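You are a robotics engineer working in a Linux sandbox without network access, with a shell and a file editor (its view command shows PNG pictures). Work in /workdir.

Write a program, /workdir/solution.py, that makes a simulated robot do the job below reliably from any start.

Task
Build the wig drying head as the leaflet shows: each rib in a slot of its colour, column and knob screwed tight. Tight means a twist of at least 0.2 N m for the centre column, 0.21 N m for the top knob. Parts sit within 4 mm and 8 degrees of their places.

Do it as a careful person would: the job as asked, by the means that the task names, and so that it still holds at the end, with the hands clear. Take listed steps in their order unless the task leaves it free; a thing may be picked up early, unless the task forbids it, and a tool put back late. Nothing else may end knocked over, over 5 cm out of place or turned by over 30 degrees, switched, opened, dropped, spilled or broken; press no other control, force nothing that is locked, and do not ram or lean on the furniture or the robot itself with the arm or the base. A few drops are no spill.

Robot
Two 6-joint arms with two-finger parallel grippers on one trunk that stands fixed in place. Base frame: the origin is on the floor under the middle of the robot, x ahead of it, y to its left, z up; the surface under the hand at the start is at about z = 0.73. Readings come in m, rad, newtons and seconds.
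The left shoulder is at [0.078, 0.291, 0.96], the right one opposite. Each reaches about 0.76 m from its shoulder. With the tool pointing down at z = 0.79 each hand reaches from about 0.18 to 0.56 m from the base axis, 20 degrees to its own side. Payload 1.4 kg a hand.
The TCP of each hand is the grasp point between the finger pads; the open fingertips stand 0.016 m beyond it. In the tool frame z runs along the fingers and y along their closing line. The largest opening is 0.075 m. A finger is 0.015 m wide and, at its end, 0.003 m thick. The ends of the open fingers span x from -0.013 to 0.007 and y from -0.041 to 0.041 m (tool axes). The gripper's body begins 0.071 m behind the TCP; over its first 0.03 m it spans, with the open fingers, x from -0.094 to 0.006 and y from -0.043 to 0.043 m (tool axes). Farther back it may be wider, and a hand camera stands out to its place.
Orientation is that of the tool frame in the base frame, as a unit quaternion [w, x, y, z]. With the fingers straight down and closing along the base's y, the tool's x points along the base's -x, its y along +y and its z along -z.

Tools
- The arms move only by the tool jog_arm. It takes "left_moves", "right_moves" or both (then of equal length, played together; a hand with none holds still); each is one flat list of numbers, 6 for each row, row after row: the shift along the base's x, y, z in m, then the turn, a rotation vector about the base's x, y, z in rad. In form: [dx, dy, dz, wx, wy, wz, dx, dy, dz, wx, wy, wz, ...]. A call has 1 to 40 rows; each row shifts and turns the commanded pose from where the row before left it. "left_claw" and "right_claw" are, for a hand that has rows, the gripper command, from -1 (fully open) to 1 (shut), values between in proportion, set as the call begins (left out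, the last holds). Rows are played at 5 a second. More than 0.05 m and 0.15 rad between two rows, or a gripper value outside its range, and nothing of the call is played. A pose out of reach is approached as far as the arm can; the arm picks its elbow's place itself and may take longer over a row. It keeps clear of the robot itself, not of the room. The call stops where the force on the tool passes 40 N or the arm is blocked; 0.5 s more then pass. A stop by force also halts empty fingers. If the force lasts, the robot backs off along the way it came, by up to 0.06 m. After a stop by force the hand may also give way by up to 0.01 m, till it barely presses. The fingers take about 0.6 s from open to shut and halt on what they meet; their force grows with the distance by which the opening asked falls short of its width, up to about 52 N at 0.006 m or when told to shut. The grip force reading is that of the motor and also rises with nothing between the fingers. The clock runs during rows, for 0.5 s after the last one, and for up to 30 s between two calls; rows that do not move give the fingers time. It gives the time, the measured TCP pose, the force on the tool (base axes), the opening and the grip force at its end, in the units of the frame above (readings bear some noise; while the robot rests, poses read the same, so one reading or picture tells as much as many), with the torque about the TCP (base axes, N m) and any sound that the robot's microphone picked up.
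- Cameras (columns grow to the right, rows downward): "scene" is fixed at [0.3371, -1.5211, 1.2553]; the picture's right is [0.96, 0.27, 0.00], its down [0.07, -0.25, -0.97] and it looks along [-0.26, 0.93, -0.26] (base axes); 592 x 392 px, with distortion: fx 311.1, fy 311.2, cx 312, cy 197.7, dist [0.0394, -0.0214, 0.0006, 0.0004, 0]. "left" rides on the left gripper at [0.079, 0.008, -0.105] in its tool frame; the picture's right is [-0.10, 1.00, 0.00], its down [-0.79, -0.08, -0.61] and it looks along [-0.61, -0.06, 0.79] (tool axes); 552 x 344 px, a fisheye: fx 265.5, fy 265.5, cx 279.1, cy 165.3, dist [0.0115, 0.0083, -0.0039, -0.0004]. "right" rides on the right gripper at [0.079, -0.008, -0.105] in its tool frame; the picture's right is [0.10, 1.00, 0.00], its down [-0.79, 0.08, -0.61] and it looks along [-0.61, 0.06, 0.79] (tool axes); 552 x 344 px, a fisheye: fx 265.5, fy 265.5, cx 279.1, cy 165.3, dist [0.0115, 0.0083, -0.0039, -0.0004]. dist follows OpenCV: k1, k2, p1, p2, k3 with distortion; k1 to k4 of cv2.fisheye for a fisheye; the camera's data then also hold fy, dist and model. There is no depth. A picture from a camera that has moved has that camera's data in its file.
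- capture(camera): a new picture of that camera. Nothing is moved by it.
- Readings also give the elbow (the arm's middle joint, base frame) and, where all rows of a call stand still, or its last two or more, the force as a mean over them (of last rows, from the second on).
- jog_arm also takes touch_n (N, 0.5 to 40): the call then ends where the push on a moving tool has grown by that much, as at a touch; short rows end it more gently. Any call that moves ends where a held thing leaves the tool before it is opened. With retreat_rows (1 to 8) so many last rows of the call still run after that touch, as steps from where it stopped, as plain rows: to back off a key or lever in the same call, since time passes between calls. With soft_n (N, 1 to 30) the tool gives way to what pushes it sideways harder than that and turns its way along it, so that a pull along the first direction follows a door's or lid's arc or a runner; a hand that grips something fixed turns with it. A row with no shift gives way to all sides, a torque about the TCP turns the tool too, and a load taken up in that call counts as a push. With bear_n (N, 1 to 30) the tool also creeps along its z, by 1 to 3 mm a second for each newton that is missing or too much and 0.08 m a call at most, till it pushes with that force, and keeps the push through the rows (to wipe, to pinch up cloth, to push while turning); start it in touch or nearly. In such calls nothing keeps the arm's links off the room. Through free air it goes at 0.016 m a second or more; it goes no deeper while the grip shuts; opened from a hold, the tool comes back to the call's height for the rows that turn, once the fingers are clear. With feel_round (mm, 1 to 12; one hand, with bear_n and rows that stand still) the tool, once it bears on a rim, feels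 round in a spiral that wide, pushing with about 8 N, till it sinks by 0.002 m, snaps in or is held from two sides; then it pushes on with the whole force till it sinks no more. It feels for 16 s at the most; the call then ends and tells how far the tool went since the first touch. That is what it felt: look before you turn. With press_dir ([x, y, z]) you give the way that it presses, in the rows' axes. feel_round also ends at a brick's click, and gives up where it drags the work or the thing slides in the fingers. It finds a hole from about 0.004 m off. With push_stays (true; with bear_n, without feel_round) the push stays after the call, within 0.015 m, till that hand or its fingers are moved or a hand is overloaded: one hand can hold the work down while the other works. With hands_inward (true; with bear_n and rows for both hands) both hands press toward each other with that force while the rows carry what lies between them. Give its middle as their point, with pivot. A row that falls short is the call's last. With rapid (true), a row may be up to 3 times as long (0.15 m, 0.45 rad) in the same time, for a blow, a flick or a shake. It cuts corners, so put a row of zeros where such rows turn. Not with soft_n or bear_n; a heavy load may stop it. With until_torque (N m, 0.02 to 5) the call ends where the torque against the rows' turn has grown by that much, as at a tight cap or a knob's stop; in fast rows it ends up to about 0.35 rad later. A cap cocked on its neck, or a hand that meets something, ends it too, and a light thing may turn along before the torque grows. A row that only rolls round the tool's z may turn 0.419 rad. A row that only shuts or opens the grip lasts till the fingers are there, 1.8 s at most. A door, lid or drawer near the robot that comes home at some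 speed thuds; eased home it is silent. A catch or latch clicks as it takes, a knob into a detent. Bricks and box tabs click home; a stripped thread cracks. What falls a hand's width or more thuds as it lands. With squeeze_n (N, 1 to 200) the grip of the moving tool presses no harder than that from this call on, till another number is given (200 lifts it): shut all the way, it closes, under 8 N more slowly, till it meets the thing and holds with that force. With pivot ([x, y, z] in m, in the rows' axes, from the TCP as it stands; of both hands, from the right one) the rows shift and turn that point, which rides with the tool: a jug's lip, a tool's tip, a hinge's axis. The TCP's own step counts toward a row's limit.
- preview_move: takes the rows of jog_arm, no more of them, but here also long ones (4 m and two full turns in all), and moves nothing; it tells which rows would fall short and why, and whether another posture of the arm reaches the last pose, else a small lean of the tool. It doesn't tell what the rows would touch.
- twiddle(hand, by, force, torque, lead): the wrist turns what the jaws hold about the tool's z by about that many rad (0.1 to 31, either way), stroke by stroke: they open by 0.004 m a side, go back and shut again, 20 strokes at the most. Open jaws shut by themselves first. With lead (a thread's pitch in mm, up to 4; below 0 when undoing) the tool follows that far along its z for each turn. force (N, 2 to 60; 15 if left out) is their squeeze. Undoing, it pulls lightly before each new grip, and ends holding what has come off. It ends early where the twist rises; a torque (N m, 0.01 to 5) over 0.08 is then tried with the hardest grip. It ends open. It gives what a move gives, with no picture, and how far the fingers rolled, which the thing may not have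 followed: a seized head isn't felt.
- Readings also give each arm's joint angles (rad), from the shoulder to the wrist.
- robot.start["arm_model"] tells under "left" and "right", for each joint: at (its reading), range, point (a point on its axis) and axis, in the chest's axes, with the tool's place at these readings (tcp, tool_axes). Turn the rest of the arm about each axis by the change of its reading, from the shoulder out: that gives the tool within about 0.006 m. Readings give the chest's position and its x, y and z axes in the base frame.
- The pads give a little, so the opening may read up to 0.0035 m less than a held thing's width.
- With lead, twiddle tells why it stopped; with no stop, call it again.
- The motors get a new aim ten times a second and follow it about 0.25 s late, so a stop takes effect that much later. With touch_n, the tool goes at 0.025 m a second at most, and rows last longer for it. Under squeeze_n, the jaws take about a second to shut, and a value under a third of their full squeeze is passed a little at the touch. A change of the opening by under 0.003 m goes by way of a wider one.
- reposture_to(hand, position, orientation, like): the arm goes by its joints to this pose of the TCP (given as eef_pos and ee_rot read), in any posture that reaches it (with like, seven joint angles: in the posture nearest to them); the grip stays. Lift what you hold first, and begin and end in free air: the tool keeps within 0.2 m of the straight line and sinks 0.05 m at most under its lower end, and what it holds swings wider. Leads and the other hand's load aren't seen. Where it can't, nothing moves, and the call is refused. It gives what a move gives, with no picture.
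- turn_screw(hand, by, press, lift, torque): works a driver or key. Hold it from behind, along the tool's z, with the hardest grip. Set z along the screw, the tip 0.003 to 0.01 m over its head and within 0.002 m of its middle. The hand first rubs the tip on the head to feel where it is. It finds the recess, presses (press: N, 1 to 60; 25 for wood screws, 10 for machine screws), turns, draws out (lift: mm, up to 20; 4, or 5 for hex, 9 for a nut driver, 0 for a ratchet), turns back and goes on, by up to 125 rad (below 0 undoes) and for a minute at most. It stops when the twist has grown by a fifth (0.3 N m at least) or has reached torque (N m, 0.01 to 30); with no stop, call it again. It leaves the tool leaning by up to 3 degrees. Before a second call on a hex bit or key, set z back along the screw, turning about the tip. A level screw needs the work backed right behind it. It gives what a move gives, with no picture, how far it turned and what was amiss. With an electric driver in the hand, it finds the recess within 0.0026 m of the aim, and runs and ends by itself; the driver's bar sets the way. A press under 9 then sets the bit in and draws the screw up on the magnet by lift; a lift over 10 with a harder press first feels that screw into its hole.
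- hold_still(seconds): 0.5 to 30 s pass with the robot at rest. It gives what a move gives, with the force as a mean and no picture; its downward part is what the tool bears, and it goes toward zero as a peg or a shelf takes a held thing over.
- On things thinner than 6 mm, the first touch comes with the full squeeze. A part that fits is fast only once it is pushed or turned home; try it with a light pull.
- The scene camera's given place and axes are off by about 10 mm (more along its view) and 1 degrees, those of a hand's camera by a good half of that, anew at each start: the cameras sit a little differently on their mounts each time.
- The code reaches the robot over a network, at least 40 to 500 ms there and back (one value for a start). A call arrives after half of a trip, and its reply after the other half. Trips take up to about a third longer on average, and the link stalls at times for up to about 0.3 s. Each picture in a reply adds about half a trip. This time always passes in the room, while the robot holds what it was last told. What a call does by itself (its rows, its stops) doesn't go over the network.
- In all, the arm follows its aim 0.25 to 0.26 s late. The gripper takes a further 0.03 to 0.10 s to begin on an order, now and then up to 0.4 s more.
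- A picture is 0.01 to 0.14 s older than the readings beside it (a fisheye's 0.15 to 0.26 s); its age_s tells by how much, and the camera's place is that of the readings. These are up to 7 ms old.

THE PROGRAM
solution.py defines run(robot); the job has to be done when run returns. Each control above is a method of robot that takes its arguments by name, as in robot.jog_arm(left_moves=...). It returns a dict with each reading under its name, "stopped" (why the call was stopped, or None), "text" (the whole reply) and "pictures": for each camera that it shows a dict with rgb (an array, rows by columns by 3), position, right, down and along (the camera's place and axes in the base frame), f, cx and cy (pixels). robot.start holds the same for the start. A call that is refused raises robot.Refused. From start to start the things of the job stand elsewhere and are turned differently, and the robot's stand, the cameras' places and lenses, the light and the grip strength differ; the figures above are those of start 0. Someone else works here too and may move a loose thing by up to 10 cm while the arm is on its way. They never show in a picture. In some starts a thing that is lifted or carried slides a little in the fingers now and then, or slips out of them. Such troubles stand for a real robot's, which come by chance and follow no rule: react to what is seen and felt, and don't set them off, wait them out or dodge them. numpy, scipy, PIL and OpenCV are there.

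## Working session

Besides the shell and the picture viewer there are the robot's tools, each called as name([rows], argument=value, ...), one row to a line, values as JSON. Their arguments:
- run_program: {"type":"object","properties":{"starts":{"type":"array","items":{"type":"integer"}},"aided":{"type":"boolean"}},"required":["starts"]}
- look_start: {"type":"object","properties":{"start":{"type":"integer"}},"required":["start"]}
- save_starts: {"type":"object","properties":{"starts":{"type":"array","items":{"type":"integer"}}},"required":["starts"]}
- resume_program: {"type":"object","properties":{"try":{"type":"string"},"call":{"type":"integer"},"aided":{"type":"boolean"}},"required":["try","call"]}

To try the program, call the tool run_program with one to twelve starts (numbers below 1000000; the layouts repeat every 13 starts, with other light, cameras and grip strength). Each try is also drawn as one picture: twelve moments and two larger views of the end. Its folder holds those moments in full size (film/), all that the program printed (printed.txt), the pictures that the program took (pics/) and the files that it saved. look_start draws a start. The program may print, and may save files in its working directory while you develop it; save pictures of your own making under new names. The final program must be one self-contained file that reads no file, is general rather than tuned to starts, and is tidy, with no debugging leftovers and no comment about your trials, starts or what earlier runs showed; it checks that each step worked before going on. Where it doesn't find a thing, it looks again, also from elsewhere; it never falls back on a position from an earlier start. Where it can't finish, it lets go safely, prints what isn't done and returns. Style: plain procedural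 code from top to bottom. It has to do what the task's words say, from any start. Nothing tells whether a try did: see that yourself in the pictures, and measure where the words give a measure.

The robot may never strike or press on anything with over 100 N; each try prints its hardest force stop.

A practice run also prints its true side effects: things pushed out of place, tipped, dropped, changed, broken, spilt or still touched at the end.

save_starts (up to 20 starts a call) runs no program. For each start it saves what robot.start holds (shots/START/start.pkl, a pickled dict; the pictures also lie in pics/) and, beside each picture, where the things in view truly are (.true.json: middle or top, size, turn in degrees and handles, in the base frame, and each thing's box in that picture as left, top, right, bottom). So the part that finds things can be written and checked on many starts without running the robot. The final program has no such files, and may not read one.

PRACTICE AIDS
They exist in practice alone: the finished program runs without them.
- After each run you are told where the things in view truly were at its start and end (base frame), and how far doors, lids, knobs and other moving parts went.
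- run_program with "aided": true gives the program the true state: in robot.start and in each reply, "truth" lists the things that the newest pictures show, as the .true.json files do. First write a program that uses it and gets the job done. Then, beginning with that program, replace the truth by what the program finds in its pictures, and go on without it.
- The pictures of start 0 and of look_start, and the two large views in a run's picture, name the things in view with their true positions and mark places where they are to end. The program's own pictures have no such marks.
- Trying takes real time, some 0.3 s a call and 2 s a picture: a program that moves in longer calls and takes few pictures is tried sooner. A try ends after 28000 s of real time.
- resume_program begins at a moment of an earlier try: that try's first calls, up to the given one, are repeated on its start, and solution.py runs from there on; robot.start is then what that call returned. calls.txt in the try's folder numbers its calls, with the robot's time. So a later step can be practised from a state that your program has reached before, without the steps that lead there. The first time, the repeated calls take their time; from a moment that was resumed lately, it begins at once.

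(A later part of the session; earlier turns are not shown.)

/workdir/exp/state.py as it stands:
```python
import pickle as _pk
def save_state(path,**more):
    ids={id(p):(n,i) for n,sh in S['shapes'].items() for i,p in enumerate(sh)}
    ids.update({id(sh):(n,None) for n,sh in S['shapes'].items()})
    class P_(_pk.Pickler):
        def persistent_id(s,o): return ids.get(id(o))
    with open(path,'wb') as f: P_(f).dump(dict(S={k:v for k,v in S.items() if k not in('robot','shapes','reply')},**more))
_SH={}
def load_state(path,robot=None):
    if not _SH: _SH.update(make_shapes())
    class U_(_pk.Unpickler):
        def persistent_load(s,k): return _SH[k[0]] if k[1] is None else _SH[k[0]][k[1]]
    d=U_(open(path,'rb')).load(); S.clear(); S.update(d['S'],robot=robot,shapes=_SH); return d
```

```bash
cd /workdir; ls; wc -l src/*; cat build.py; cat exp/cfg.py; cat exp/tail.py
```

```text
build.py
cr.py
crop.py
dev.py
ed.py
exp
fake.py
geo.py
lg.sh
lib2.py
mont.py
old
ov.py
pics
runs
shots
solution.py
src
start0
t5.py
t8.py
u1.py
u2.py
u3.py
u4.py
u5.py
u6.py
u7.py
u8.py
u9.py
v
vis2.py
w1.py
w2.py
w3.py
w4.py
w5.py
w6.py
  382 src/a_base.py
  335 src/b_vision.py
  189 src/c_find.py
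  325 src/d_motion.py
   81 src/e_search.py
  470 src/f_handle.py
   29 src/g_run.py
 1811 total
import glob,sys
parts=sorted(glob.glob('/workdir/src/[a-y]_*.py'))
s=''.join(open(f).read() for f in parts)
for tail in sys.argv[1:]: s+='\n'+open(tail).read()
open('/workdir/solution.py','w').write(s)
compile(s,'solution.py','exec'); print(len(s.split('\n')),'lines')
UNTIL=0
LOAD='/workdir/runs/023_start9/end.pkl'
def resume(d):
    hand='right'; thing=the('column'); base=the('foot'); arm=S['arm'][hand]; R=S['robot']
    T=inv(pose(base))@pose(thing); seat=level(z=MOUNTS['column'][1]*MM,yaw=yaw_of(T))
    def st(): 
        r=R.capture(camera='left'); log([t['foot_top_z']+t['centre'][:2]+[t['yaw']] for t in D['truth'] if 'column' in t['name'] or 'hub' in t['name']])
    def tq(s): log(s,'Tz %.2f'%S['reply'][hand+'_torque'][2],'lag',(arm['aim']-arm['q'])*1e3,'grip',S['reply'][hand+'_finger_force'],'q5 %.2f'%arm['q'][5])
    rest('left')
    yaws=np.arange(60,-200,-8.)
    def ring(h):
        Q,room=joints_for(hand,[pose(base)@seat@level(z=h*MM,yaw=y)@pointing([0,0,.0925],0,0)@level(yaw=0) for y in np.arange(360,-360,-8.)])
        ok=np.flatnonzero(room>.04); runs=np.split(ok,np.flatnonzero((np.diff(ok)>1)|(np.abs(np.diff(Q[ok,5]))>1))+1)
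        return Q[max(runs,key=len)]
    h=4
    for k,sq in enumerate([12]*9+[20,30,52]):
        Q=ring(h); mid=np.argmin(np.abs(Q[:,5])); now=np.argmin(np.abs(Q[:,5]-arm['q'][5]))
        if k==0: log(len(Q),Q[0],Q[-1])
        drive(hand,Q[:now+1][::-1],1,.05,wait=2); tq('back')
        if k==1:
            drive(hand,Q[1:mid+1],1); tq('free mid'); drive(hand,Q[:mid][::-1],1)
        drive(hand,Q[1:mid+1],1,0,wait=6,squeeze_n=sq); tq('mid %d'%sq)
        drive(hand,Q[mid+1:],1); tq('end'); st()
        h=max(h-.7,0)
import os, time, traceback
exec(open('/workdir/exp/state.py').read())
_src=open('/workdir/dev.py').read()
exec(_src[_src.index("NAMES="):_src.index("def truth_of")]+_src[_src.index("def draw("):_src.index("def tile(")])
np.set_printoptions(precision=1, suppress=True, linewidth=200)
D=dict(n=0,truth=[],clock=0,step=0,pic=None,t0=time.process_time())
_log=open('log.txt','w')
def log(*a): print('%4d %4.0f'%(D['n'],D['clock']),*a,file=_log,flush=True)
_print=print
def say(*a): log(*a); _print(D['n'],*a)
class Wrap:
    def __init__(s,r): s.r=r; s.start=r.start; s.Refused=r.Refused
    def __getattr__(s,name):
        def f(**k):
            D['n']+=1; r=getattr(s.r,name)(**k); D['clock']=r.get('clock',D['clock'])
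            if name=='capture': D['pic']=r['pictures'][k['camera']]; D['truth']=r.get('truth',[])
            elif name=='preview_move':
                if 'fall short' in r['text']: log('PREVIEW',r['text'][:600]); save_state('pv_%03d.pkl'%D['n'],k=k)
            else:
                h=k.get('hand') or ('left' if 'left_moves' in k else 'right')
                log('   ',name,h[0],len(k.get(h+'_moves',[]))//6,np.array(r[h+'_eef_pos'])*1e3,'F',np.array(r[h+'_ft_force']),'op %.1f'%(r[h+'_opening']*1e3),'Tz %.2f g %.0f'%(r[h+'_torque'][2],r[h+'_finger_force']) if 'squeeze_n' in k else '',r['stopped'] or '',
                    ' | '.join(l for l in r['text'].split('\n') if l and not l.startswith(('left_','right_','clock','chest','truth')))[:400])
            return r
        return f
def true_of(t):
    c=[u for u in D['truth'] if NAMES.get(u['name'])==t['name']]
    if not c: return None
    P=t['shape'][0]['corners'] if t['name']!='foot' and t['name']!='column' else np.vstack([p['corners'] for p in t['shape']])
    m=put(pose(t),(P.min(0)+P.max(0))/2); u=min(c,key=lambda u:norm(m-u['centre']))
    return (m-u['centre'])*1e3,u
_look=look
def look(hand):
    path='look_%03d.pkl'%(D['n']+1); save_state(path,hand=hand)
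    before={id(t):pose(t) for t in S['things']}
    v=_look(hand); _pk.dump((D['pic'],D['truth']),open(path.replace('look','pic'),'wb'))
    cv2.imwrite('o_%03d.jpg'%D['n'],draw(D['pic']['rgb'],v,v['edges'] if len(S['things'])==len(before) and all(id(t) in before for t in S['things']) else None,2,'%d %s'%(D['n'],hand)))
    out=[]
    for e in v['edges']:
        t=e['node']; s='%s %d'%(t['name'][:4],e['support']*100)
        if t['name'] in BULGE and t['parent'].get('name')=='holder': s='%s%d'%(t['name'][:2],e['support']*10)
        elif 'shape' in t and true_of(t) and norm(true_of(t)[0])<300: s+=' e'+str(true_of(t)[0].round()).replace('.','')
        out.append(s)
    log('look',hand[0],'; '.join(out),*(['| missing']+[t['name'] for t in S['missing']] if S['missing'] else []))
    return v
def traced(name,ck=False):
    f=globals()[name]
    def g(*a,**k):
        log('>',name,*[x['name'] if isinstance(x,dict) else x for x in a if isinstance(x,(str,dict,int))])
        if ck: save_state('ck_%03d.pkl'%D['n'],fn=name,args=a,step=D['step'],n=D['n'])
        return f(*a,**k)
    globals()[name]=g
for _n in ('install','mount','thread_in','screw_home','hand_over','bring_foot','inspect_post'):
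    if _n in globals(): traced(_n,True)
for _n in ('pick','close_in','line_up','watch','let_go','rest','look_at','set_down'):
    if _n in globals(): traced(_n)
_st=standing
def standing(*a):
    r=_st(*a); log('standing',r[0],'lean %.1f'%r[1]); return r
CFG={}; exec(open('/workdir/exp/cfg.py').read(),globals(),CFG)
def run(robot):
    R=Wrap(robot); first=0
    try:
        if CFG.get('LOAD'):
            d=load_state(CFG['LOAD'],R); D['n']=d['n']; first=D['step']=d['step']
            if 'resume' in CFG: CFG['resume'](d); first+=1
            elif d['fn']=='mount': mount(*d['args']); first+=1
        else:
            wake(R); survey()
        for k in range(first,CFG.get('UNTIL',len(STEPS))):
            D['step']=k; do(STEPS[k]); say('done',k,STEPS[k],'clock %.0f cpu %.0f'%(D['clock'],time.process_time()-D['t0']))
    except Exception:
        log(traceback.format_exc()); say(traceback.format_exc()[-250:])
    save_state('end.pkl',n=D['n'],step=D['step'],fn='end')
```

```bash
cd /workdir; cat src/a_base.py src/b_vision.py
```

```text
"""Builds the wig drying head: dish, sleeve, hub, column, eight ribs, crown and knob.

Every hand-camera picture is matched against outline models of the parts and the fingers. One
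Kalman filter keeps the poses of the parts, the way they sit in the fingers and the errors of
the arms and camera mounts. Moves are planned in joint space around all that the filter knows.
"""
from collections import namedtuple
from contextlib import contextmanager, suppress
from functools import lru_cache

import cv2
import numpy as np
from numpy.linalg import inv, norm
from scipy.spatial import ConvexHull, cKDTree
from scipy.spatial.transform import Rotation

MM = 1e-3
HANDS = ("left", "right")
OTHER = {"left": "right", "right": "left"}
UP = np.array([0., 0., 1.])
TABLE = 0.73
OPEN = 0.075

S = {}  # the state of the run; wake() fills it


# ---------------------------------------------------------------- poses

def unit(v):
    return v / (norm(v, axis=-1, keepdims=True) + 1e-12)


def rot(v):
    return cv2.Rodrigues(np.array(v, float))[0]


def cross(a, b):
    return a[..., [1, 2, 0]] * b[..., [2, 0, 1]] - a[..., [2, 0, 1]] * b[..., [1, 2, 0]]


def frame(p=(0, 0, 0), R=np.eye(3)):
    T = np.eye(4)
    T[:3, :3], T[:3, 3] = R, p
    return T


def level(x=0, y=0, z=0, yaw=0):
    """A level frame, turned by yaw degrees."""
    return frame([x, y, z], rot(UP * np.radians(yaw)))


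def yaw_of(T):
    return np.degrees(np.arctan2(T[1, 0], T[0, 0]))


def pointing(p, heading, pitch):
    """A tool pose: fingers down, then pitched up by so many degrees toward the heading."""
    return level(*p, heading) @ frame(R=rot([0, -np.radians(pitch), 0]) @ np.diag([-1., 1, -1]))


def put(T, P):
    """Points P under one pose or under a stack of poses."""
    if T.ndim == 2:
        return np.asarray(P) @ T[:3, :3].T + T[:3, 3]
    return np.asarray(P) @ T[:, :3, :3].transpose(0, 2, 1) + T[:, None, :3, 3]


def shifted(T, step):
    T = T.copy()
    T[..., :3, 3] += step
    return T


def turned(T, turn, about):
    R = rot(turn)
    return frame(about - R @ about, R) @ T


def gap(A, B):
    """Shift and rotation vector, in base axes, that lead from pose A to pose B."""
    R = B[..., :3, :3] @ np.swapaxes(A[..., :3, :3], -1, -2)
    return np.concatenate([B[..., :3, 3] - A[..., :3, 3], Rotation.from_matrix(R).as_rotvec()], -1)


def nearest_rotation(M):
    u, _, v = np.linalg.svd(M)
    return u @ v


# ---------------------------------------------------------------- shapes (sizes in mm)
# A shape is a list of pieces. A piece may have edges to be matched in pictures (point, direction,
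# normals and widths of the two faces that meet there) and a solid that hides things and is avoided.

def line(a, b, n1, n2, w1=.01, w2=.01):
    a, b = np.array(a, float), np.array(b, float)
    n = max(1, round(norm(b - a) / .003))
    return np.c_[a + (b - a) * ((np.arange(n) + .5) / n)[:, None],
                 np.tile(np.r_[unit(b - a), n1, n2, w1, w2], (n, 1))]


def marks(colour, lines):
    """Lines that always show: (from, to, direction that leads away from the colour)."""
    edges = [line(np.multiply(a, MM), np.multiply(b, MM), n, n) for a, b, n in lines]
    return dict(colour=colour, edges=np.vstack(edges), walls=[])


def hull(points):
    P = np.array(points) * MM
    middle = (P.min(0) + P.max(0)) / 2
    return dict(planes=np.unique(ConvexHull(P).equations.round(6), axis=0), corners=P, middle=middle,
                radius=norm(P - middle, axis=1).max() * 1.03)


def solid(colour, profile, half=None, mute=()):
    """A counter-clockwise (x, z) profile, spun round z or, with half, drawn out along y.

    Corners (spun) or sides (drawn out) listed in mute are not looked for in pictures."""
    o = np.array(profile, float)
    low = o.min(0) - 40
    grid = np.ones((np.ptp(o, axis=0) * 4 + 321).astype(int)[::-1], np.uint8)
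    cv2.fillPoly(grid, [np.round((o - low) * 4).astype(np.int32)], 0)
    if half is None:
        ring = np.arange(16) * np.pi / 8
        piece = hull([(x * np.cos(a), x * np.sin(a), z) for x, z in o for a in ring])
        piece["planes"][:, 3] -= .02 * o[:, 0].max() * MM
    else:
        piece = hull([(x, y, z) for x, z in o for y in (-half, half)])
    o = o * MM
    side = np.roll(o, -1, 0) - o
    length, out = norm(side, axis=1), unit(side)[:, ::-1] * [1, -1]
    edges, walls = [np.zeros((0, 14))], []
    for i in set(range(len(o))) - set(mute):
        corner = out[i - 1, 0] * out[i, 1] - out[i - 1, 1] * out[i, 0]
        if half is None:
            n = int(np.clip(o[i, 0] * 2500, 16, 110))
            c, s = np.cos(np.arange(n) * 2 * np.pi / n), np.sin(np.arange(n) * 2 * np.pi / n)
            p, n1, n2 = (np.c_[v[0] * c, v[0] * s, np.full(n, v[1])] for v in (o[i], out[i - 1], out[i]))
            if o[i, 0] > 0 and corner > .05:
                edges.append(np.c_[p, -s, c, 0 * c, n1, n2, np.tile(length[[i - 1, i]], (n, 1))])
            if out[i, 0] > .95:
                walls.append((o[i], o[i] + side[i]))
        else:
            p, step, n1, n2 = (np.array([v[0], 0, v[1]]) for v in (o[i], side[i], out[i - 1], out[i]))
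            y = np.array([0, half * MM, 0])
            edges += [line(p + s * y, p + step + s * y, n2, [0, s, 0], 2 * half * MM) for s in (-1, 1)]
            if corner > .7:
                edges.append(line(p - y, p + y, n1, n2, length[i - 1], length[i]))
    piece.update(colour=colour, edges=np.vstack(edges), walls=walls, half=half, low=low * MM,
                 grid=cv2.distanceTransform(grid, cv2.DIST_L2, 5) * MM / 4)
    return piece


def distance(piece, P):
    """How far points, given in the piece's own axes, lie outside its solid."""
    across = np.hypot(P[..., 0], P[..., 1]) if piece["half"] is None else P[..., 0]
    at = (np.stack([across, P[..., 2]], -1) - piece["low"]) * 4 / MM
    cell = np.clip(at, 0, np.array(piece["grid"].shape[::-1]) - 1)
    i = (cell + .5).astype(int)
    d = piece["grid"][i[..., 1], i[..., 0]] + norm(at - cell, axis=-1) * MM / 4
    if piece["half"] is None:
        return d
    return np.hypot(d, np.maximum(np.abs(P[..., 1]) - piece["half"] * MM, 0))


def stud(base, top):
    return solid("any", [(0, base), (4, base), (4, top - 1.2), (3, top), (0, top)], mute=(1, 3))


SLOT_COLOURS = ["yellow", "purple", "pink", "purple"] * 2  # every 45 degrees from the hub's x
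BULGE = {"yellow": -10, "purple": 0, "pink": 10}
RIB_PROFILE = np.array([  # x, z and the share of the bulge that adds to x
    (-13, 0, 0), (13, 0, 0), (13, 12, 0), (18, 12, 0), (18, 20, .1), (24, 29, .55), (30, 43, .85),
    (33, 59, 1), (32, 73, 1), (27, 88, .95), (18, 101, .85), (5, 111, .7), (-10, 117.5, .4),
    (-23, 121, 0), (-24, 129, 0), (-33, 129, 0), (-33, 113, 0), (-29, 107, 0), (-11, 101, .35),
    (2, 93, .65), (12, 81, .9), (17, 65, 1), (16, 50, .9), (11, 36, .7), (0, 26, .4),
    (-8, 21, 0), (-19, 17, 0), (-19, 12, 0), (-13, 12, 0)])
RIB_SPANS = [(6, 22), (8, 21), (9, 20), (11, 19), (12, 18), (13, 17)]  # pairs of corners across the band
SLOT_RADIUS = .0495


def make_shapes():
    hub = [solid("white", [(0, 0), (71, 0), (71, 12), (17.8, 12), (17.8, 25.7), (0, 25.7)], mute=(1,))]
    for k, colour in enumerate(SLOT_COLOURS):
        R = level(yaw=45 * k)[:3, :3]
        strips = [l for s in (-1, 1) for l in (((38, 9 * s, 12), (62, 9 * s, 12), (0, s, 0)),
                                               ((38, 4 * s, 12), (38, 9 * s, 12), (-1, 0, 0)),
                                               ((62, 4 * s, 12), (62, 9 * s, 12), (1, 0, 0)))]
        hub.append(marks(colour, [[R @ v for v in l] for l in strips]))
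    shapes = {
        "foot": [solid("black", [(0, 0), (71.9, 0), (71.9, 9.7), (50, 15.8), (0, 15.8)], mute=(3,)),
                 solid("any", [(0, 16), (8.3, 16), (8.3, 98.3), (0, 98.3)], mute=range(4)), stud(98, 112)],
        "post": [solid("any", [(-4.5, 16), (4.5, 16), (4.5, 98.3), (-4.5, 98.3)], 7, mute=(0,))],
        "dish": [solid("teal", [(8.8, 0), (70, 0), (79.7, 16), (77.5, 16), (68, 3), (16.5, 3), (16.5, 17.7),
                                (8.8, 17.7)], mute=(0, 3, 5))],
        "sleeve": [solid("white", [(8.8, 0), (16, 0), (16, 40), (8.8, 40)], mute=(0,))],
        "hub": hub,
        "column": [solid("black", [(0, 0), (12.35, 0), (12.35, 103.8), (0, 103.8)]), stud(104, 122)],
        "crown": [solid("white", [(4.4, 7), (31, 7), (31, 0), (33.8, 0), (33.8, 7.6), (29, 12.8), (4.4, 12.8)],
                        mute=(0, 2))],
        "knob": [solid("teal", [(0, 0), (15, 0), (15, 18), (0, 18)])],
        "holder": [solid("wood", [(-45, 0), (45, 0), (45, 17.7), (-45, 17.7)], 89.8)]}
    for colour, bulge in BULGE.items():
        profile = RIB_PROFILE[:, :2] + np.outer(RIB_PROFILE[:, 2], [bulge, 0])
        shapes[colour] = [solid(colour, profile, 2.5)]
    return shapes


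@lru_cache(None)
def gripper_shape(opening):
    """Finger edges as the hand's own camera sees them, then the solids of the gripper."""
    lines = []
    solids = [hull([(x, y, z) for x in (-94, 10) for y in (-48, 48) for z in (-160, -72)])]
    for s, outer in ((1, [(6.9, 24.2, -46.1), (8.7, 6.2, -9.2), (9.6, 1.6, 13.3)]),
                     (-1, [(9.8, 19.3, -45), (8.9, 6.6, -12.4), (8.7, 1.9, 15.2)])):
        def side(points):
            return np.array(points, float) * [1, s, 1] + [0, s * opening / MM / 2, 0]
        o, i = side(outer + [(7, 0, 16)]), side([(-3.6, 0, 16), (-19, 0, -2.7), (-38, 0, -33)])
        lines += [(o[0], o[1], [0, s, 0]), (o[1], o[2], [0, s, 0]), (o[2], o[3], [0, 0, 1])]
        if opening > .04:
            lines += [(i[0], i[1], [0, -s, 0]), (i[1], i[2], [0, -s, 0])]
        waist = [(9.5, 0, -12), (9.5, 8, -12), (-26, 0, -12), (-20, 8, -12)]
        solids += [hull(side(waist + [(x, y, 16.5) for x in (-4.5, 9.5) for y in (0, 2.5)])),
                   hull(side(waist + [(9, 0, -72), (9, 27, -45), (9, 28, -72), (-64, 0, -72), (-45, 20, -45),
                                      (-64, 20, -72)])),
                   hull(side([(x, y, z) for x in (-64, 9) for y in (-25 if s > 0 else 0, 28) for z in (-85, -65)]))]
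    return [marks("black", lines)], solids


# ---------------------------------------------------------------- arms

JOINTS = [0, 1, 3, 4, 5, 6]  # the readings that belong to real joints
SLACK = np.array([5, 13, 12, 9, 7, 7]) * 1e-3  # rad by which friction holds a joint back
SPRING = np.array([80, 80, 80, 20, 10, 10])  # N m a rad


def chain(hand, Q):
    """For rows of joint angles: the tool poses, and the place and direction of each joint's axis."""
    arm = S["arm"][hand]
    T = np.tile(arm["chest"], (len(Q), 1, 1))
    points, axes = [], []
    for k, (axis, point) in enumerate(zip(arm["axes"], arm["points"])):
        points.append(T[:, :3, :3] @ point + T[:, :3, 3])
        axes.append(T[:, :3, :3] @ axis)
        angle = (Q[:, k] - arm["zero"][k])[:, None, None]
        T = T @ (np.eye(4) + np.sin(angle) * arm["screws"][k] + (1 - np.cos(angle)) * arm["squares"][k])
    return T @ arm["flange"], np.stack(points, 1), np.stack(axes, 1)


def jacobian(T, points, axes):
    return np.concatenate([cross(axes, T[:, None, :3, 3] - points), axes], 2).transpose(0, 2, 1)


def tool_poses(hand, Q):
    """Where the tool truly is when the joints read Q."""
    return chain(hand, np.atleast_2d(Q) + S["arm"][hand]["bias"])[0] @ S["tool"][hand]["place"]


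def joints_for(hand, poses):
    """Readings that bring the tool to true poses, and the room (rad) left to the joints' ends."""
    arm = S["arm"][hand]
    goal = np.reshape(poses, (-1, 4, 4)) @ inv(S["tool"][hand]["place"])
    wrist = put(goal, [[-.043, 0, -.18]])[:, 0] - arm["base"]
    bearing = np.arctan2(wrist[:, 1], wrist[:, 0])
    back = goal[:, :3, 0] - goal[:, :3, 2]
    roll = np.arctan2(-back[:, 1], -back[:, 0]) - bearing
    Q = np.tile([0, .4, 1.8, .6, 1.57, 0], (len(goal), 1))
    Q[:, 0], Q[:, 5] = -bearing, np.clip((roll + np.pi) % (2 * np.pi) - np.pi, -2, 2)
    weight = np.array([1, 1, 1, .25, .25, .25])
    error = np.ones(len(goal))
    for _ in range(30):
        busy = error > 2e-5
        if not busy.any():
            break
        T, points, axes = chain(hand, Q[busy])
        miss = gap(T, goal[busy]) * weight
        J = jacobian(T, points, axes) * weight[:, None]
        step = (J.transpose(0, 2, 1) @ np.linalg.solve(J @ J.transpose(0, 2, 1) + 5e-5 * np.eye(6), miss[..., None]))[..., 0]
        step /= np.maximum(1, np.abs(step).max(1, keepdims=True) / .4)
        Q[busy] = np.clip(Q[busy] + step, arm["low"] - .1, arm["high"] + .1)
        error[busy] = norm(miss, axis=1)
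    Q -= arm["bias"]
    room = np.minimum(Q - arm["low"], arm["high"] - Q)
    room[:, 2] = np.minimum(room[:, 2], Q[:, 2] - .5)  # an arm near full stretch has no room either
    return Q, np.where(error < 2e-4, room.min(1), -1)


# ---------------------------------------------------------------- the filter
# A node has a place in its parent's axes and six numbers of the filter's state: a shift and a turn
# in its own axes. The root of each hand is its arm, whose six numbers are errors of the readings.

def doubt(node, shift, turn, add=False):
    """Sets, or adds to, how unsure a node's place is (mm and degrees, in its own axes)."""
    at = node["at"]
    if not add:
        S["P"][at, :] = S["P"][:, at] = 0
    S["P"][at, at] += np.diag(np.r_[np.ones(3) * shift * MM, np.radians(np.ones(3) * turn)] ** 2)


def new_node(parent, place, shift=0, turn=0, **more):
    n = len(S["P"])
    S["P"], S["x"] = np.pad(S["P"], (0, 6)), np.zeros(n + 6)
    node = dict(parent=parent, place=place, at=slice(n, n + 6), **more)
    S["nodes"].append(node)
    doubt(node, shift, turn)
    return node


def attach(node, parent, place, shift, turn, play=None):
    """Gives a node a new parent; play is how far it may be found to have moved there later."""
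    node.update(parent=parent, place=place, play=play or ([5, 5, 0], [0, 0, 3]))
    doubt(node, shift, turn)


def arm_state(arm):
    q = arm["q"] + arm["bias"] + S["x"][arm["at"]]
    if not np.array_equal(q, arm.get("solved")):
        T, points, axes = (v[0] for v in chain(arm["hand"], q[None]))
        arm.update(solved=q, state=(T, np.c_[cross(points, axes), axes].T))
    return arm["state"]


def pose(node):
    if "bias" in node:
        return arm_state(node)[0]
    x = S["x"][node["at"]]
    T = node["place"] @ frame(x[:3], rot(x[3:])) if x.any() else node["place"]
    return pose(node["parent"]) @ T if node["parent"] else T


def twist_of(node):
    """How the filter's state moves a node: the velocity at the origin, then the rate of turn."""
    twist = twist_of(node["parent"]) if node["parent"] else np.zeros((6, len(S["x"])))
    own = twist[:, node["at"]]
    if "bias" in node:
        own[:] = arm_state(node)[1]
    else:
        T = pose(node)
        own[:3, :3] = own[3:, 3:] = T[:3, :3]
        own[:3, 3:] = cross(T[:3, 3], T[:3, :3].T).T
    return twist


def rides_on(node, carrier):
    return node is carrier or (node["parent"] is not None and rides_on(node["parent"], carrier))
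< truncated lines 345-402 >
...s)), 0) ** (1 / 2.2) + .01
    view["tint"] = np.log((soft ** (1 / 2.2) + .01) / S["table_colour"][hand])
    return view


def bend(view, angle):
    return np.polyval(list(view["k"][::-1]) + [1], angle * angle)


def project(view, P):
    X = (P - view["eye"][:3, 3]) @ view["eye"][:3, :3]
    r = np.hypot(X[..., 0], X[..., 1]) + 1e-12
    angle = np.arctan2(r, X[..., 2])
    return X[..., :2] * (angle * bend(view, np.minimum(angle, 1.3)) / r)[..., None] * view["f"] + view["centre"]


def rays(view, uv):
    m = (uv - view["centre"]) / view["f"]
    angle = bent = norm(m, axis=-1) + 1e-12
    for _ in range(6):
        angle = bent / bend(view, angle)
    return np.c_[m * (np.sin(angle) / bent)[:, None], np.cos(angle)] @ view["eye"][:3, :3].T



def in_picture(view, uv):
    return ((uv > 3) & (uv < view["size"] - 4)).all(-1) & (norm((uv - view["centre"]) / view["f"], axis=-1) < 1.08)


def sample(image, uv):
    n = uv.size // 2
    m = np.zeros((n // 500 + 1, 500, 2), np.float32)
    m.reshape(-1, 2)[:n] = uv.reshape(-1, 2)
    values = cv2.remap(image, m, None, cv2.INTER_LINEAR, borderMode=cv2.BORDER_REPLICATE)
    return values.reshape((-1,) + image.shape[2:])[:n].reshape(uv.shape[:-1] + image.shape[2:])


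def likeness(view, colour):
    """How much each pixel looks like the colour, from 0 to 1."""
    if colour not in view:
        tint = view["tint"]
        bright = np.exp(tint.mean(2))
        red, blue = tint[..., 0] - tint[..., 1], tint[..., 2] - tint[..., 1]
        if colour == "any":
            like = np.ones_like(bright)
        elif colour == "table":
            like = np.exp(-np.hypot(red / .12, blue / .075) ** 4) * np.clip((bright - .25) / .15, 0, 1)
        else:
            off = np.hypot(red - CHROMA[colour][0], blue - CHROMA[colour][1]) / CHROMA[colour][2]
            lit = {"black": (.75 - bright) / .25, "white": (bright - .42) / .12}.get(colour, (bright - .08) / .12)
            like = np.exp(-(off / 1.5) ** 4) * np.clip(lit, 0, 1) * (1 - likeness(view, "table"))
        view[colour] = like.astype(np.float32)
    return view[colour]


TRUNK = hull([(x, y, z) for x in (-60, 165) for y in (-430, 430) for z in (795, 850)])


def obstacles_to_sight(things=None):
    solids = [(np.eye(4), TRUNK)]
    for hand in HANDS:
        T = pose(S["tool"][hand])
        solids += [(T, p) for p in gripper_shape(S["arm"][hand]["opening"])[1]]
    for thing in S["things"] if things is None else things:
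        solids += [(pose(thing), p) for p in thing["shape"] if "planes" in p]
    return solids


def shows(view, P, solids):
    """Which points lie in the picture with nothing in front of them."""
    eye = view["eye"][:3, 3]
    seen = in_picture(view, project(view, P))
    middles = np.array([put(T, piece["middle"]) for T, piece in solids]) - eye
    radii = np.array([piece["radius"] for _, piece in solids])
    ahead = np.clip(unit(P - eye) @ middles.T, 0, norm(P - eye, axis=1)[:, None])
    close = (middles ** 2).sum(1) - 2 * ahead * (unit(P - eye) @ middles.T) + ahead ** 2 < radii ** 2
    for (T, piece), near in zip(solids, close.T):
        k = np.flatnonzero(seen & near)
        if not len(k):
            continue
        back = inv(T)
        Q, e, planes = put(back, P[k]), put(back, eye), piece["planes"]
        a, b = Q @ planes[:, :3].T + planes[:, 3], planes[:, :3] @ e + planes[:, 3]
        t = a / np.where(a == b, 1e-12, a - b)
        enter = np.maximum(np.where(b <= a, t, 0).max(1, initial=0), .002 / norm(e - Q, axis=1))
        leave = np.where(b > a, t, 1).min(1, initial=1)
        hit = enter < leave
        if hit.any() and "grid" in piece:
            steps = int(((leave - enter) * norm(e - Q, axis=1))[hit].max() / .002) + 2
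            along = np.linspace(enter[hit], leave[hit], steps, axis=1)[..., None]
            hit[hit] = (distance(piece, Q[hit, None] + along * (e - Q[hit, None])) <= 0).any(1)
        seen[k[hit]] = False
    return seen


def in_sight(view, thing):
    """The share of a thing that nothing else hides."""
    others = [t for t in S["things"] if not rides_on(t, thing)]
    return shows(view, put(pose(thing), thing["shape"][0]["edges"][::4, :3]) + UP * MM, obstacles_to_sight(others)).mean()


def outline(view, node, shape, solids):
    """The points of a shape's edges that the view should show, with their normals in the picture."""
    T = pose(node)
    eye = put(inv(T), view["eye"][:3, 3])
    rows, colours = [], []
    for piece in (p for p in shape if "edges" in p):
        edges = [piece["edges"]]
        for a, b in piece["walls"]:
            for s in (-1, 1):
                t = np.arctan2(eye[1], eye[0]) + s * np.arccos(min(1, a[0] / np.hypot(*eye[:2])))
                n = np.array([np.cos(t), np.sin(t), 0])
                edges.append(line(n * a[0] + UP * a[1], n * b[0] + UP * b[1], n, n))
        rows += edges
        colours += [piece["colour"]] * sum(map(len, edges))
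    E = np.vstack(rows)
    P, n1, n2 = E[:, :3], E[:, 6:9], E[:, 9:12]
    far = norm(eye - P, axis=1)
    facing = np.c_[(n1 * (eye - P)).sum(1), (n2 * (eye - P)).sum(1)] / far[:, None]
    face_px = np.where(facing > 0, facing * E[:, 12:] / far[:, None] * view["f"][0], 99).min(1)
    plain = (n1 == n2).all(1)
    crease = (facing > 0).all(1) & ~plain
    weight = np.select([plain, crease, (facing > 0).any(1)], [1, .5 * (face_px > 3), np.where(face_px > 2.5, 1, .4)])
    uv = project(view, put(T, P))
    along = project(view, put(T, P + E[:, 3:6] * MM)) - uv
    outside = put(T, P + unit(n1 + n2) * .6 * MM)
    normal = unit(along)[:, ::-1] * [1, -1]
    normal *= np.sign(((project(view, outside) - uv) * normal).sum(1))[:, None]
    keep = (weight > 0) & (norm(along, axis=1) * far > .25 * MM * view["f"][0])
    weight = weight * np.minimum(1, norm(along, axis=1) * 1.5)  # points that crowd together count less
    keep[keep] = shows(view, outside[keep], solids)
    return dict(node=node, P=P[keep], normal=normal[keep], weight=weight[keep], colour=np.array(colours)[keep],
                crease=crease[keep], rim=(~crease & (np.array(colours) == colours[0]))[keep])


def own_colour(view, edge, uv):
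    """The likeness of pixels uv (one row for each edge point) to the colour of that point."""
    like = np.zeros(uv.shape[:-1])
    for colour in set(edge["colour"]):
        k = edge["colour"] == colour
        like[k] = sample(likeness(view, colour), uv[k])
    return like


def filling(view, edge, shifts):
    """For shifts of an outline in the picture: how much more its colours show inside it than outside."""
    k = np.flatnonzero(edge["rim"])[::1 + edge["rim"].sum() // 120]
    uv = project(view, put(pose(edge["node"]), edge["P"][k]))
    score = np.zeros(len(shifts))
    for depth in (-3.5, -1.2, 1.2, 3.5) if len(k) else ():
        at = (uv + depth * edge["normal"][k])[:, None] + shifts
        score -= np.sign(depth) * own_colour(view, dict(colour=edge["colour"][k]), at).mean(0) / 2
    return score


def match_roughly(view, edge, reach):
    """Aims an outline's middle at the shift in the picture at which its colours fill it best."""
    steps = np.linspace(-reach, reach, 2 * int(np.clip(reach / 1.5, 1, 30)) + 1)
    shifts = np.stack(np.meshgrid(steps, steps), -1).reshape(-1, 2)
    score = filling(view, edge, shifts) * (1 - .15 * (shifts ** 2).sum(1) / reach ** 2)
    P = np.tile(edge["P"].sum(0) / max(len(edge["P"]), 1), (2, 1))
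    return dict(node=edge["node"], P=P, normal=np.eye(2), weight=np.ones(2), good=1, score=score.max(),
                hit=project(view, put(pose(edge["node"]), P)) + shifts[np.argmax(score)])


def match(view, edge, reach):
    """Aims each point of an outline at the best step in colour along its normal."""
    uv, n = project(view, put(pose(edge["node"]), edge["P"])), edge["normal"]
    steps = np.arange(-reach - 1.5, reach + 1.6, .5)
    at = uv[:, None] + steps[:, None] * n[:, None]
    light = sum(sample(view["light"], at + k * n[:, None, ::-1] * [.7, -.7]) for k in (-1, 0, 1)) / 3
    jump = norm(light[:, 4:] - light[:, :-4], axis=-1)
    peak = (jump[:, 1:-1] >= jump[:, :-2]) & (jump[:, 1:-1] > jump[:, 2:])
    a, b = light[:, 5:-1], light[:, 1:-5]
    contrast = (norm(a - b, axis=-1) / ((a + b).mean(-1) + .006)) ** 2
    inside, outside = (own_colour(view, edge, at[:, 3:-3] + side * n[:, None]) for side in (-1.8, 1.8))
    change = (inside - outside).clip(0) * ~edge["crease"][:, None]
    good = peak * contrast / (contrast + .058 - .05 * change) * (.1 + .6 * inside + .3 * change)
    i, k = np.arange(len(uv)), np.argmax(good * np.exp(-.5 * (steps[3:-3] / reach) ** 2), 1)
    before, top, after = jump[i, k], jump[i, k + 1], jump[i, k + 2]
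    fine = .25 * (before - after) / np.minimum(before - 2 * top + after, -1e-6) * peak[i, k]
    edge["hit"], edge["good"] = uv + (steps[3:-3][k] + fine)[:, None] * n, good[i, k]


def sensitivity(view, edge):
    """An outline's pixels, and how the filter's state moves them along their normals."""
    P = put(pose(edge["node"]), edge["P"])
    uv = project(view, P)
    if "slope" not in edge:
        slope = ((project(view, P[:, None] + np.eye(3) * 1e-5) - uv[:, None]) * edge["normal"][:, None]).sum(2) / 1e-5
        edge.update(slope=np.c_[slope, cross(P, slope)], twist=twist_of(edge["node"]) - twist_of(S["camera"][view["hand"]]))
    return uv, edge["slope"], edge["twist"]


def solve(view, edges, spread, robust=True):
    """One Gauss-Newton step of the filter's correction; gives the covariance after it."""
    H, g = np.zeros_like(S["P"]), np.zeros_like(S["x"])
    for edge in edges:
        uv, J, twist = sensitivity(view, edge)
        miss = edge["miss"] = ((uv - edge["hit"]) * edge["normal"]).sum(1)
        w = edge["weight"] * edge["good"] / (1 + robust * (miss / spread) ** 2) ** 2 / spread ** 2
        w /= 1 + edge["weight"].sum() / 60  # errors of the model are shared by neighbouring points
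        weighed = J.T * w
        weighed -= np.outer(weighed.sum(1), w) / (w.sum() + 1 / .15 ** 2)  # blur may swell a whole outline
        H += twist.T @ (weighed @ J) @ twist
        g += twist.T @ (weighed @ miss)
    P = np.linalg.solve(np.eye(len(g)) + S["P"] @ H, S["P"])
    S["x"] = P @ (H @ S["x"] - g)
    view["eye"] = pose(S["camera"][view["hand"]])
    return P


def fit(view, nodes, widest=90, guess=0):
    """Fits the nodes' outlines to the view. Gives them, the filter's correction and its covariance."""
    hand = view["hand"]
    S["x"] = 0 * S["x"] + guess
    view["eye"] = pose(S["camera"][hand])

    def outlines():
        solids = obstacles_to_sight()
        load = [(np.eye(4), TRUNK)] + [(pose(t), t["shape"][0]) for t in S["things"] if t is S["held"][hand]]
        found = [outline(view, n, n["shape"], solids) if "shape" in n else
                 outline(view, n, gripper_shape(S["arm"][hand]["opening"])[0], load) for n in nodes]
        return [e for e in found if e["weight"].sum() > 6]

    def unsure(edge):
        _, J, twist = sensitivity(view, edge)
        return np.sqrt(((J @ (twist @ P @ twist.T)) * J).sum(1).mean())

    edges, rough, P = outlines(), [], S["P"]
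    for edge in sorted(edges, key=lambda e: ("shape" in e["node"], -e["weight"].sum())):
        if unsure(edge) > 2.2:
            middle = match_roughly(view, edge, min(3.5 * unsure(edge), widest))
            rough += [middle] * int(middle["score"] > .2)
            P = solve(view, rough, 1.5, robust=False)
    edges = outlines() if rough else edges
    wide = [10] * int(max(map(unsure, edges), default=0) > 3)
    for reach in wide + [6, 4, 2.5, 2]:
        if reach == 2.5:
            edges = outlines()
        for edge in edges:
            match(view, edge, reach)
        for _ in range(2):
            P = solve(view, edges, max(.6, .4 * reach - .3))
    for edge in edges:
        rim = edge["weight"] * edge["rim"] + 1e-9
        edge["support"] = np.average(np.minimum(edge["good"] * 2, 1) * (np.abs(edge["miss"]) < 1.2), weights=rim)
    worth = sum(np.sum(e["weight"] * e["good"] * np.exp(-e["miss"] ** 2)) / np.sqrt(e["weight"].sum()) for e in edges)
    result = dict(edges=edges, x=S["x"], P=P, worth=worth, view=view)
    S["x"] = 0 * S["x"]
    view["eye"] = pose(S["camera"][hand])
    return result


def leak(view, edge):
    """How much of a thing's colour shows just outside its fitted outline, where there should be none."""
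    heights = edge["hit"] @ edge["normal"].T
    outermost = edge["rim"] & (np.diag(heights) > heights.max(0) - 3)
    return own_colour(view, edge, edge["hit"] + 5 * edge["normal"])[outermost].sum() / max(outermost.sum(), 1)


def foresee(hand, nodes):
    """The filter's covariance as it would be after a look at the nodes."""
    view, solids = blind_view(hand), obstacles_to_sight()
    edges = [outline(view, node, node["shape"], solids) for node in nodes]
    for edge in edges:
        edge.update(hit=project(view, put(pose(edge["node"]), edge["P"])), good=.7)
    return solve(view, [e for e in edges if e["weight"].sum() > 6], .6)


def accept(result):
    """Takes a fit over into the nodes, and notes in them how well the view bore them out."""
    for node in S["nodes"]:
        x = result["x"][node["at"]]
        if "bias" in node:
            node["bias"] = node["bias"] + x
        else:
            node["place"] = node["place"] @ frame(x[:3], rot(x[3:]))
    for edge in result["edges"]:
        edge["node"]["support"] = edge["support"]
    S["P"] = (result["P"] + result["P"].T) / 2
    result["view"]["eye"] = pose(S["camera"][result["view"]["hand"]])


def find_fingers(view):
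    """Learns from the fingers how a hand's camera sits on its mount."""
    hand = view["hand"]
    guesses = np.zeros((5, len(S["x"])))
    guesses[:, S["camera"][hand]["at"].start + 2] = np.linspace(-.012, .012, 5)
    accept(max((fit(view, [S["tool"][hand]], guess=g) for g in guesses), key=lambda result: result["worth"]))


def believe(view, wide=False):
    """Corrects the filter by a view; where things fit badly, tries again with more doubt about them."""
    hand = view["hand"]
    for thing in S["things"]:
        thing["support"] = None
    result = fit(view, [S["tool"][hand]] + S["things"])
    poor = [e["node"] for e in result["edges"] if e["support"] < .55 and e["weight"].sum() > 25 and "shape" in e["node"]]
    if poor or wide:
        sure = S["P"].copy()
        doubt(S["tool"][hand], 3, .6, add=True)
        for thing in S["things"] if wide else poor:
            doubt(thing, *thing["play"], add=True)
        again = fit(view, [S["tool"][hand]] + S["things"])
        if again["worth"] > result["worth"] + .8:
            result = again
        else:
            S["P"] = sure
    for edge in result["edges"]:
        edge["node"]["support"] = edge["support"]
    borne_out = [e["node"] for e in result["edges"] if e["support"] > .3]
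    if len(borne_out) < len(result["edges"]):
        result = fit(view, borne_out)
    accept(result)
    return result["edges"]
```

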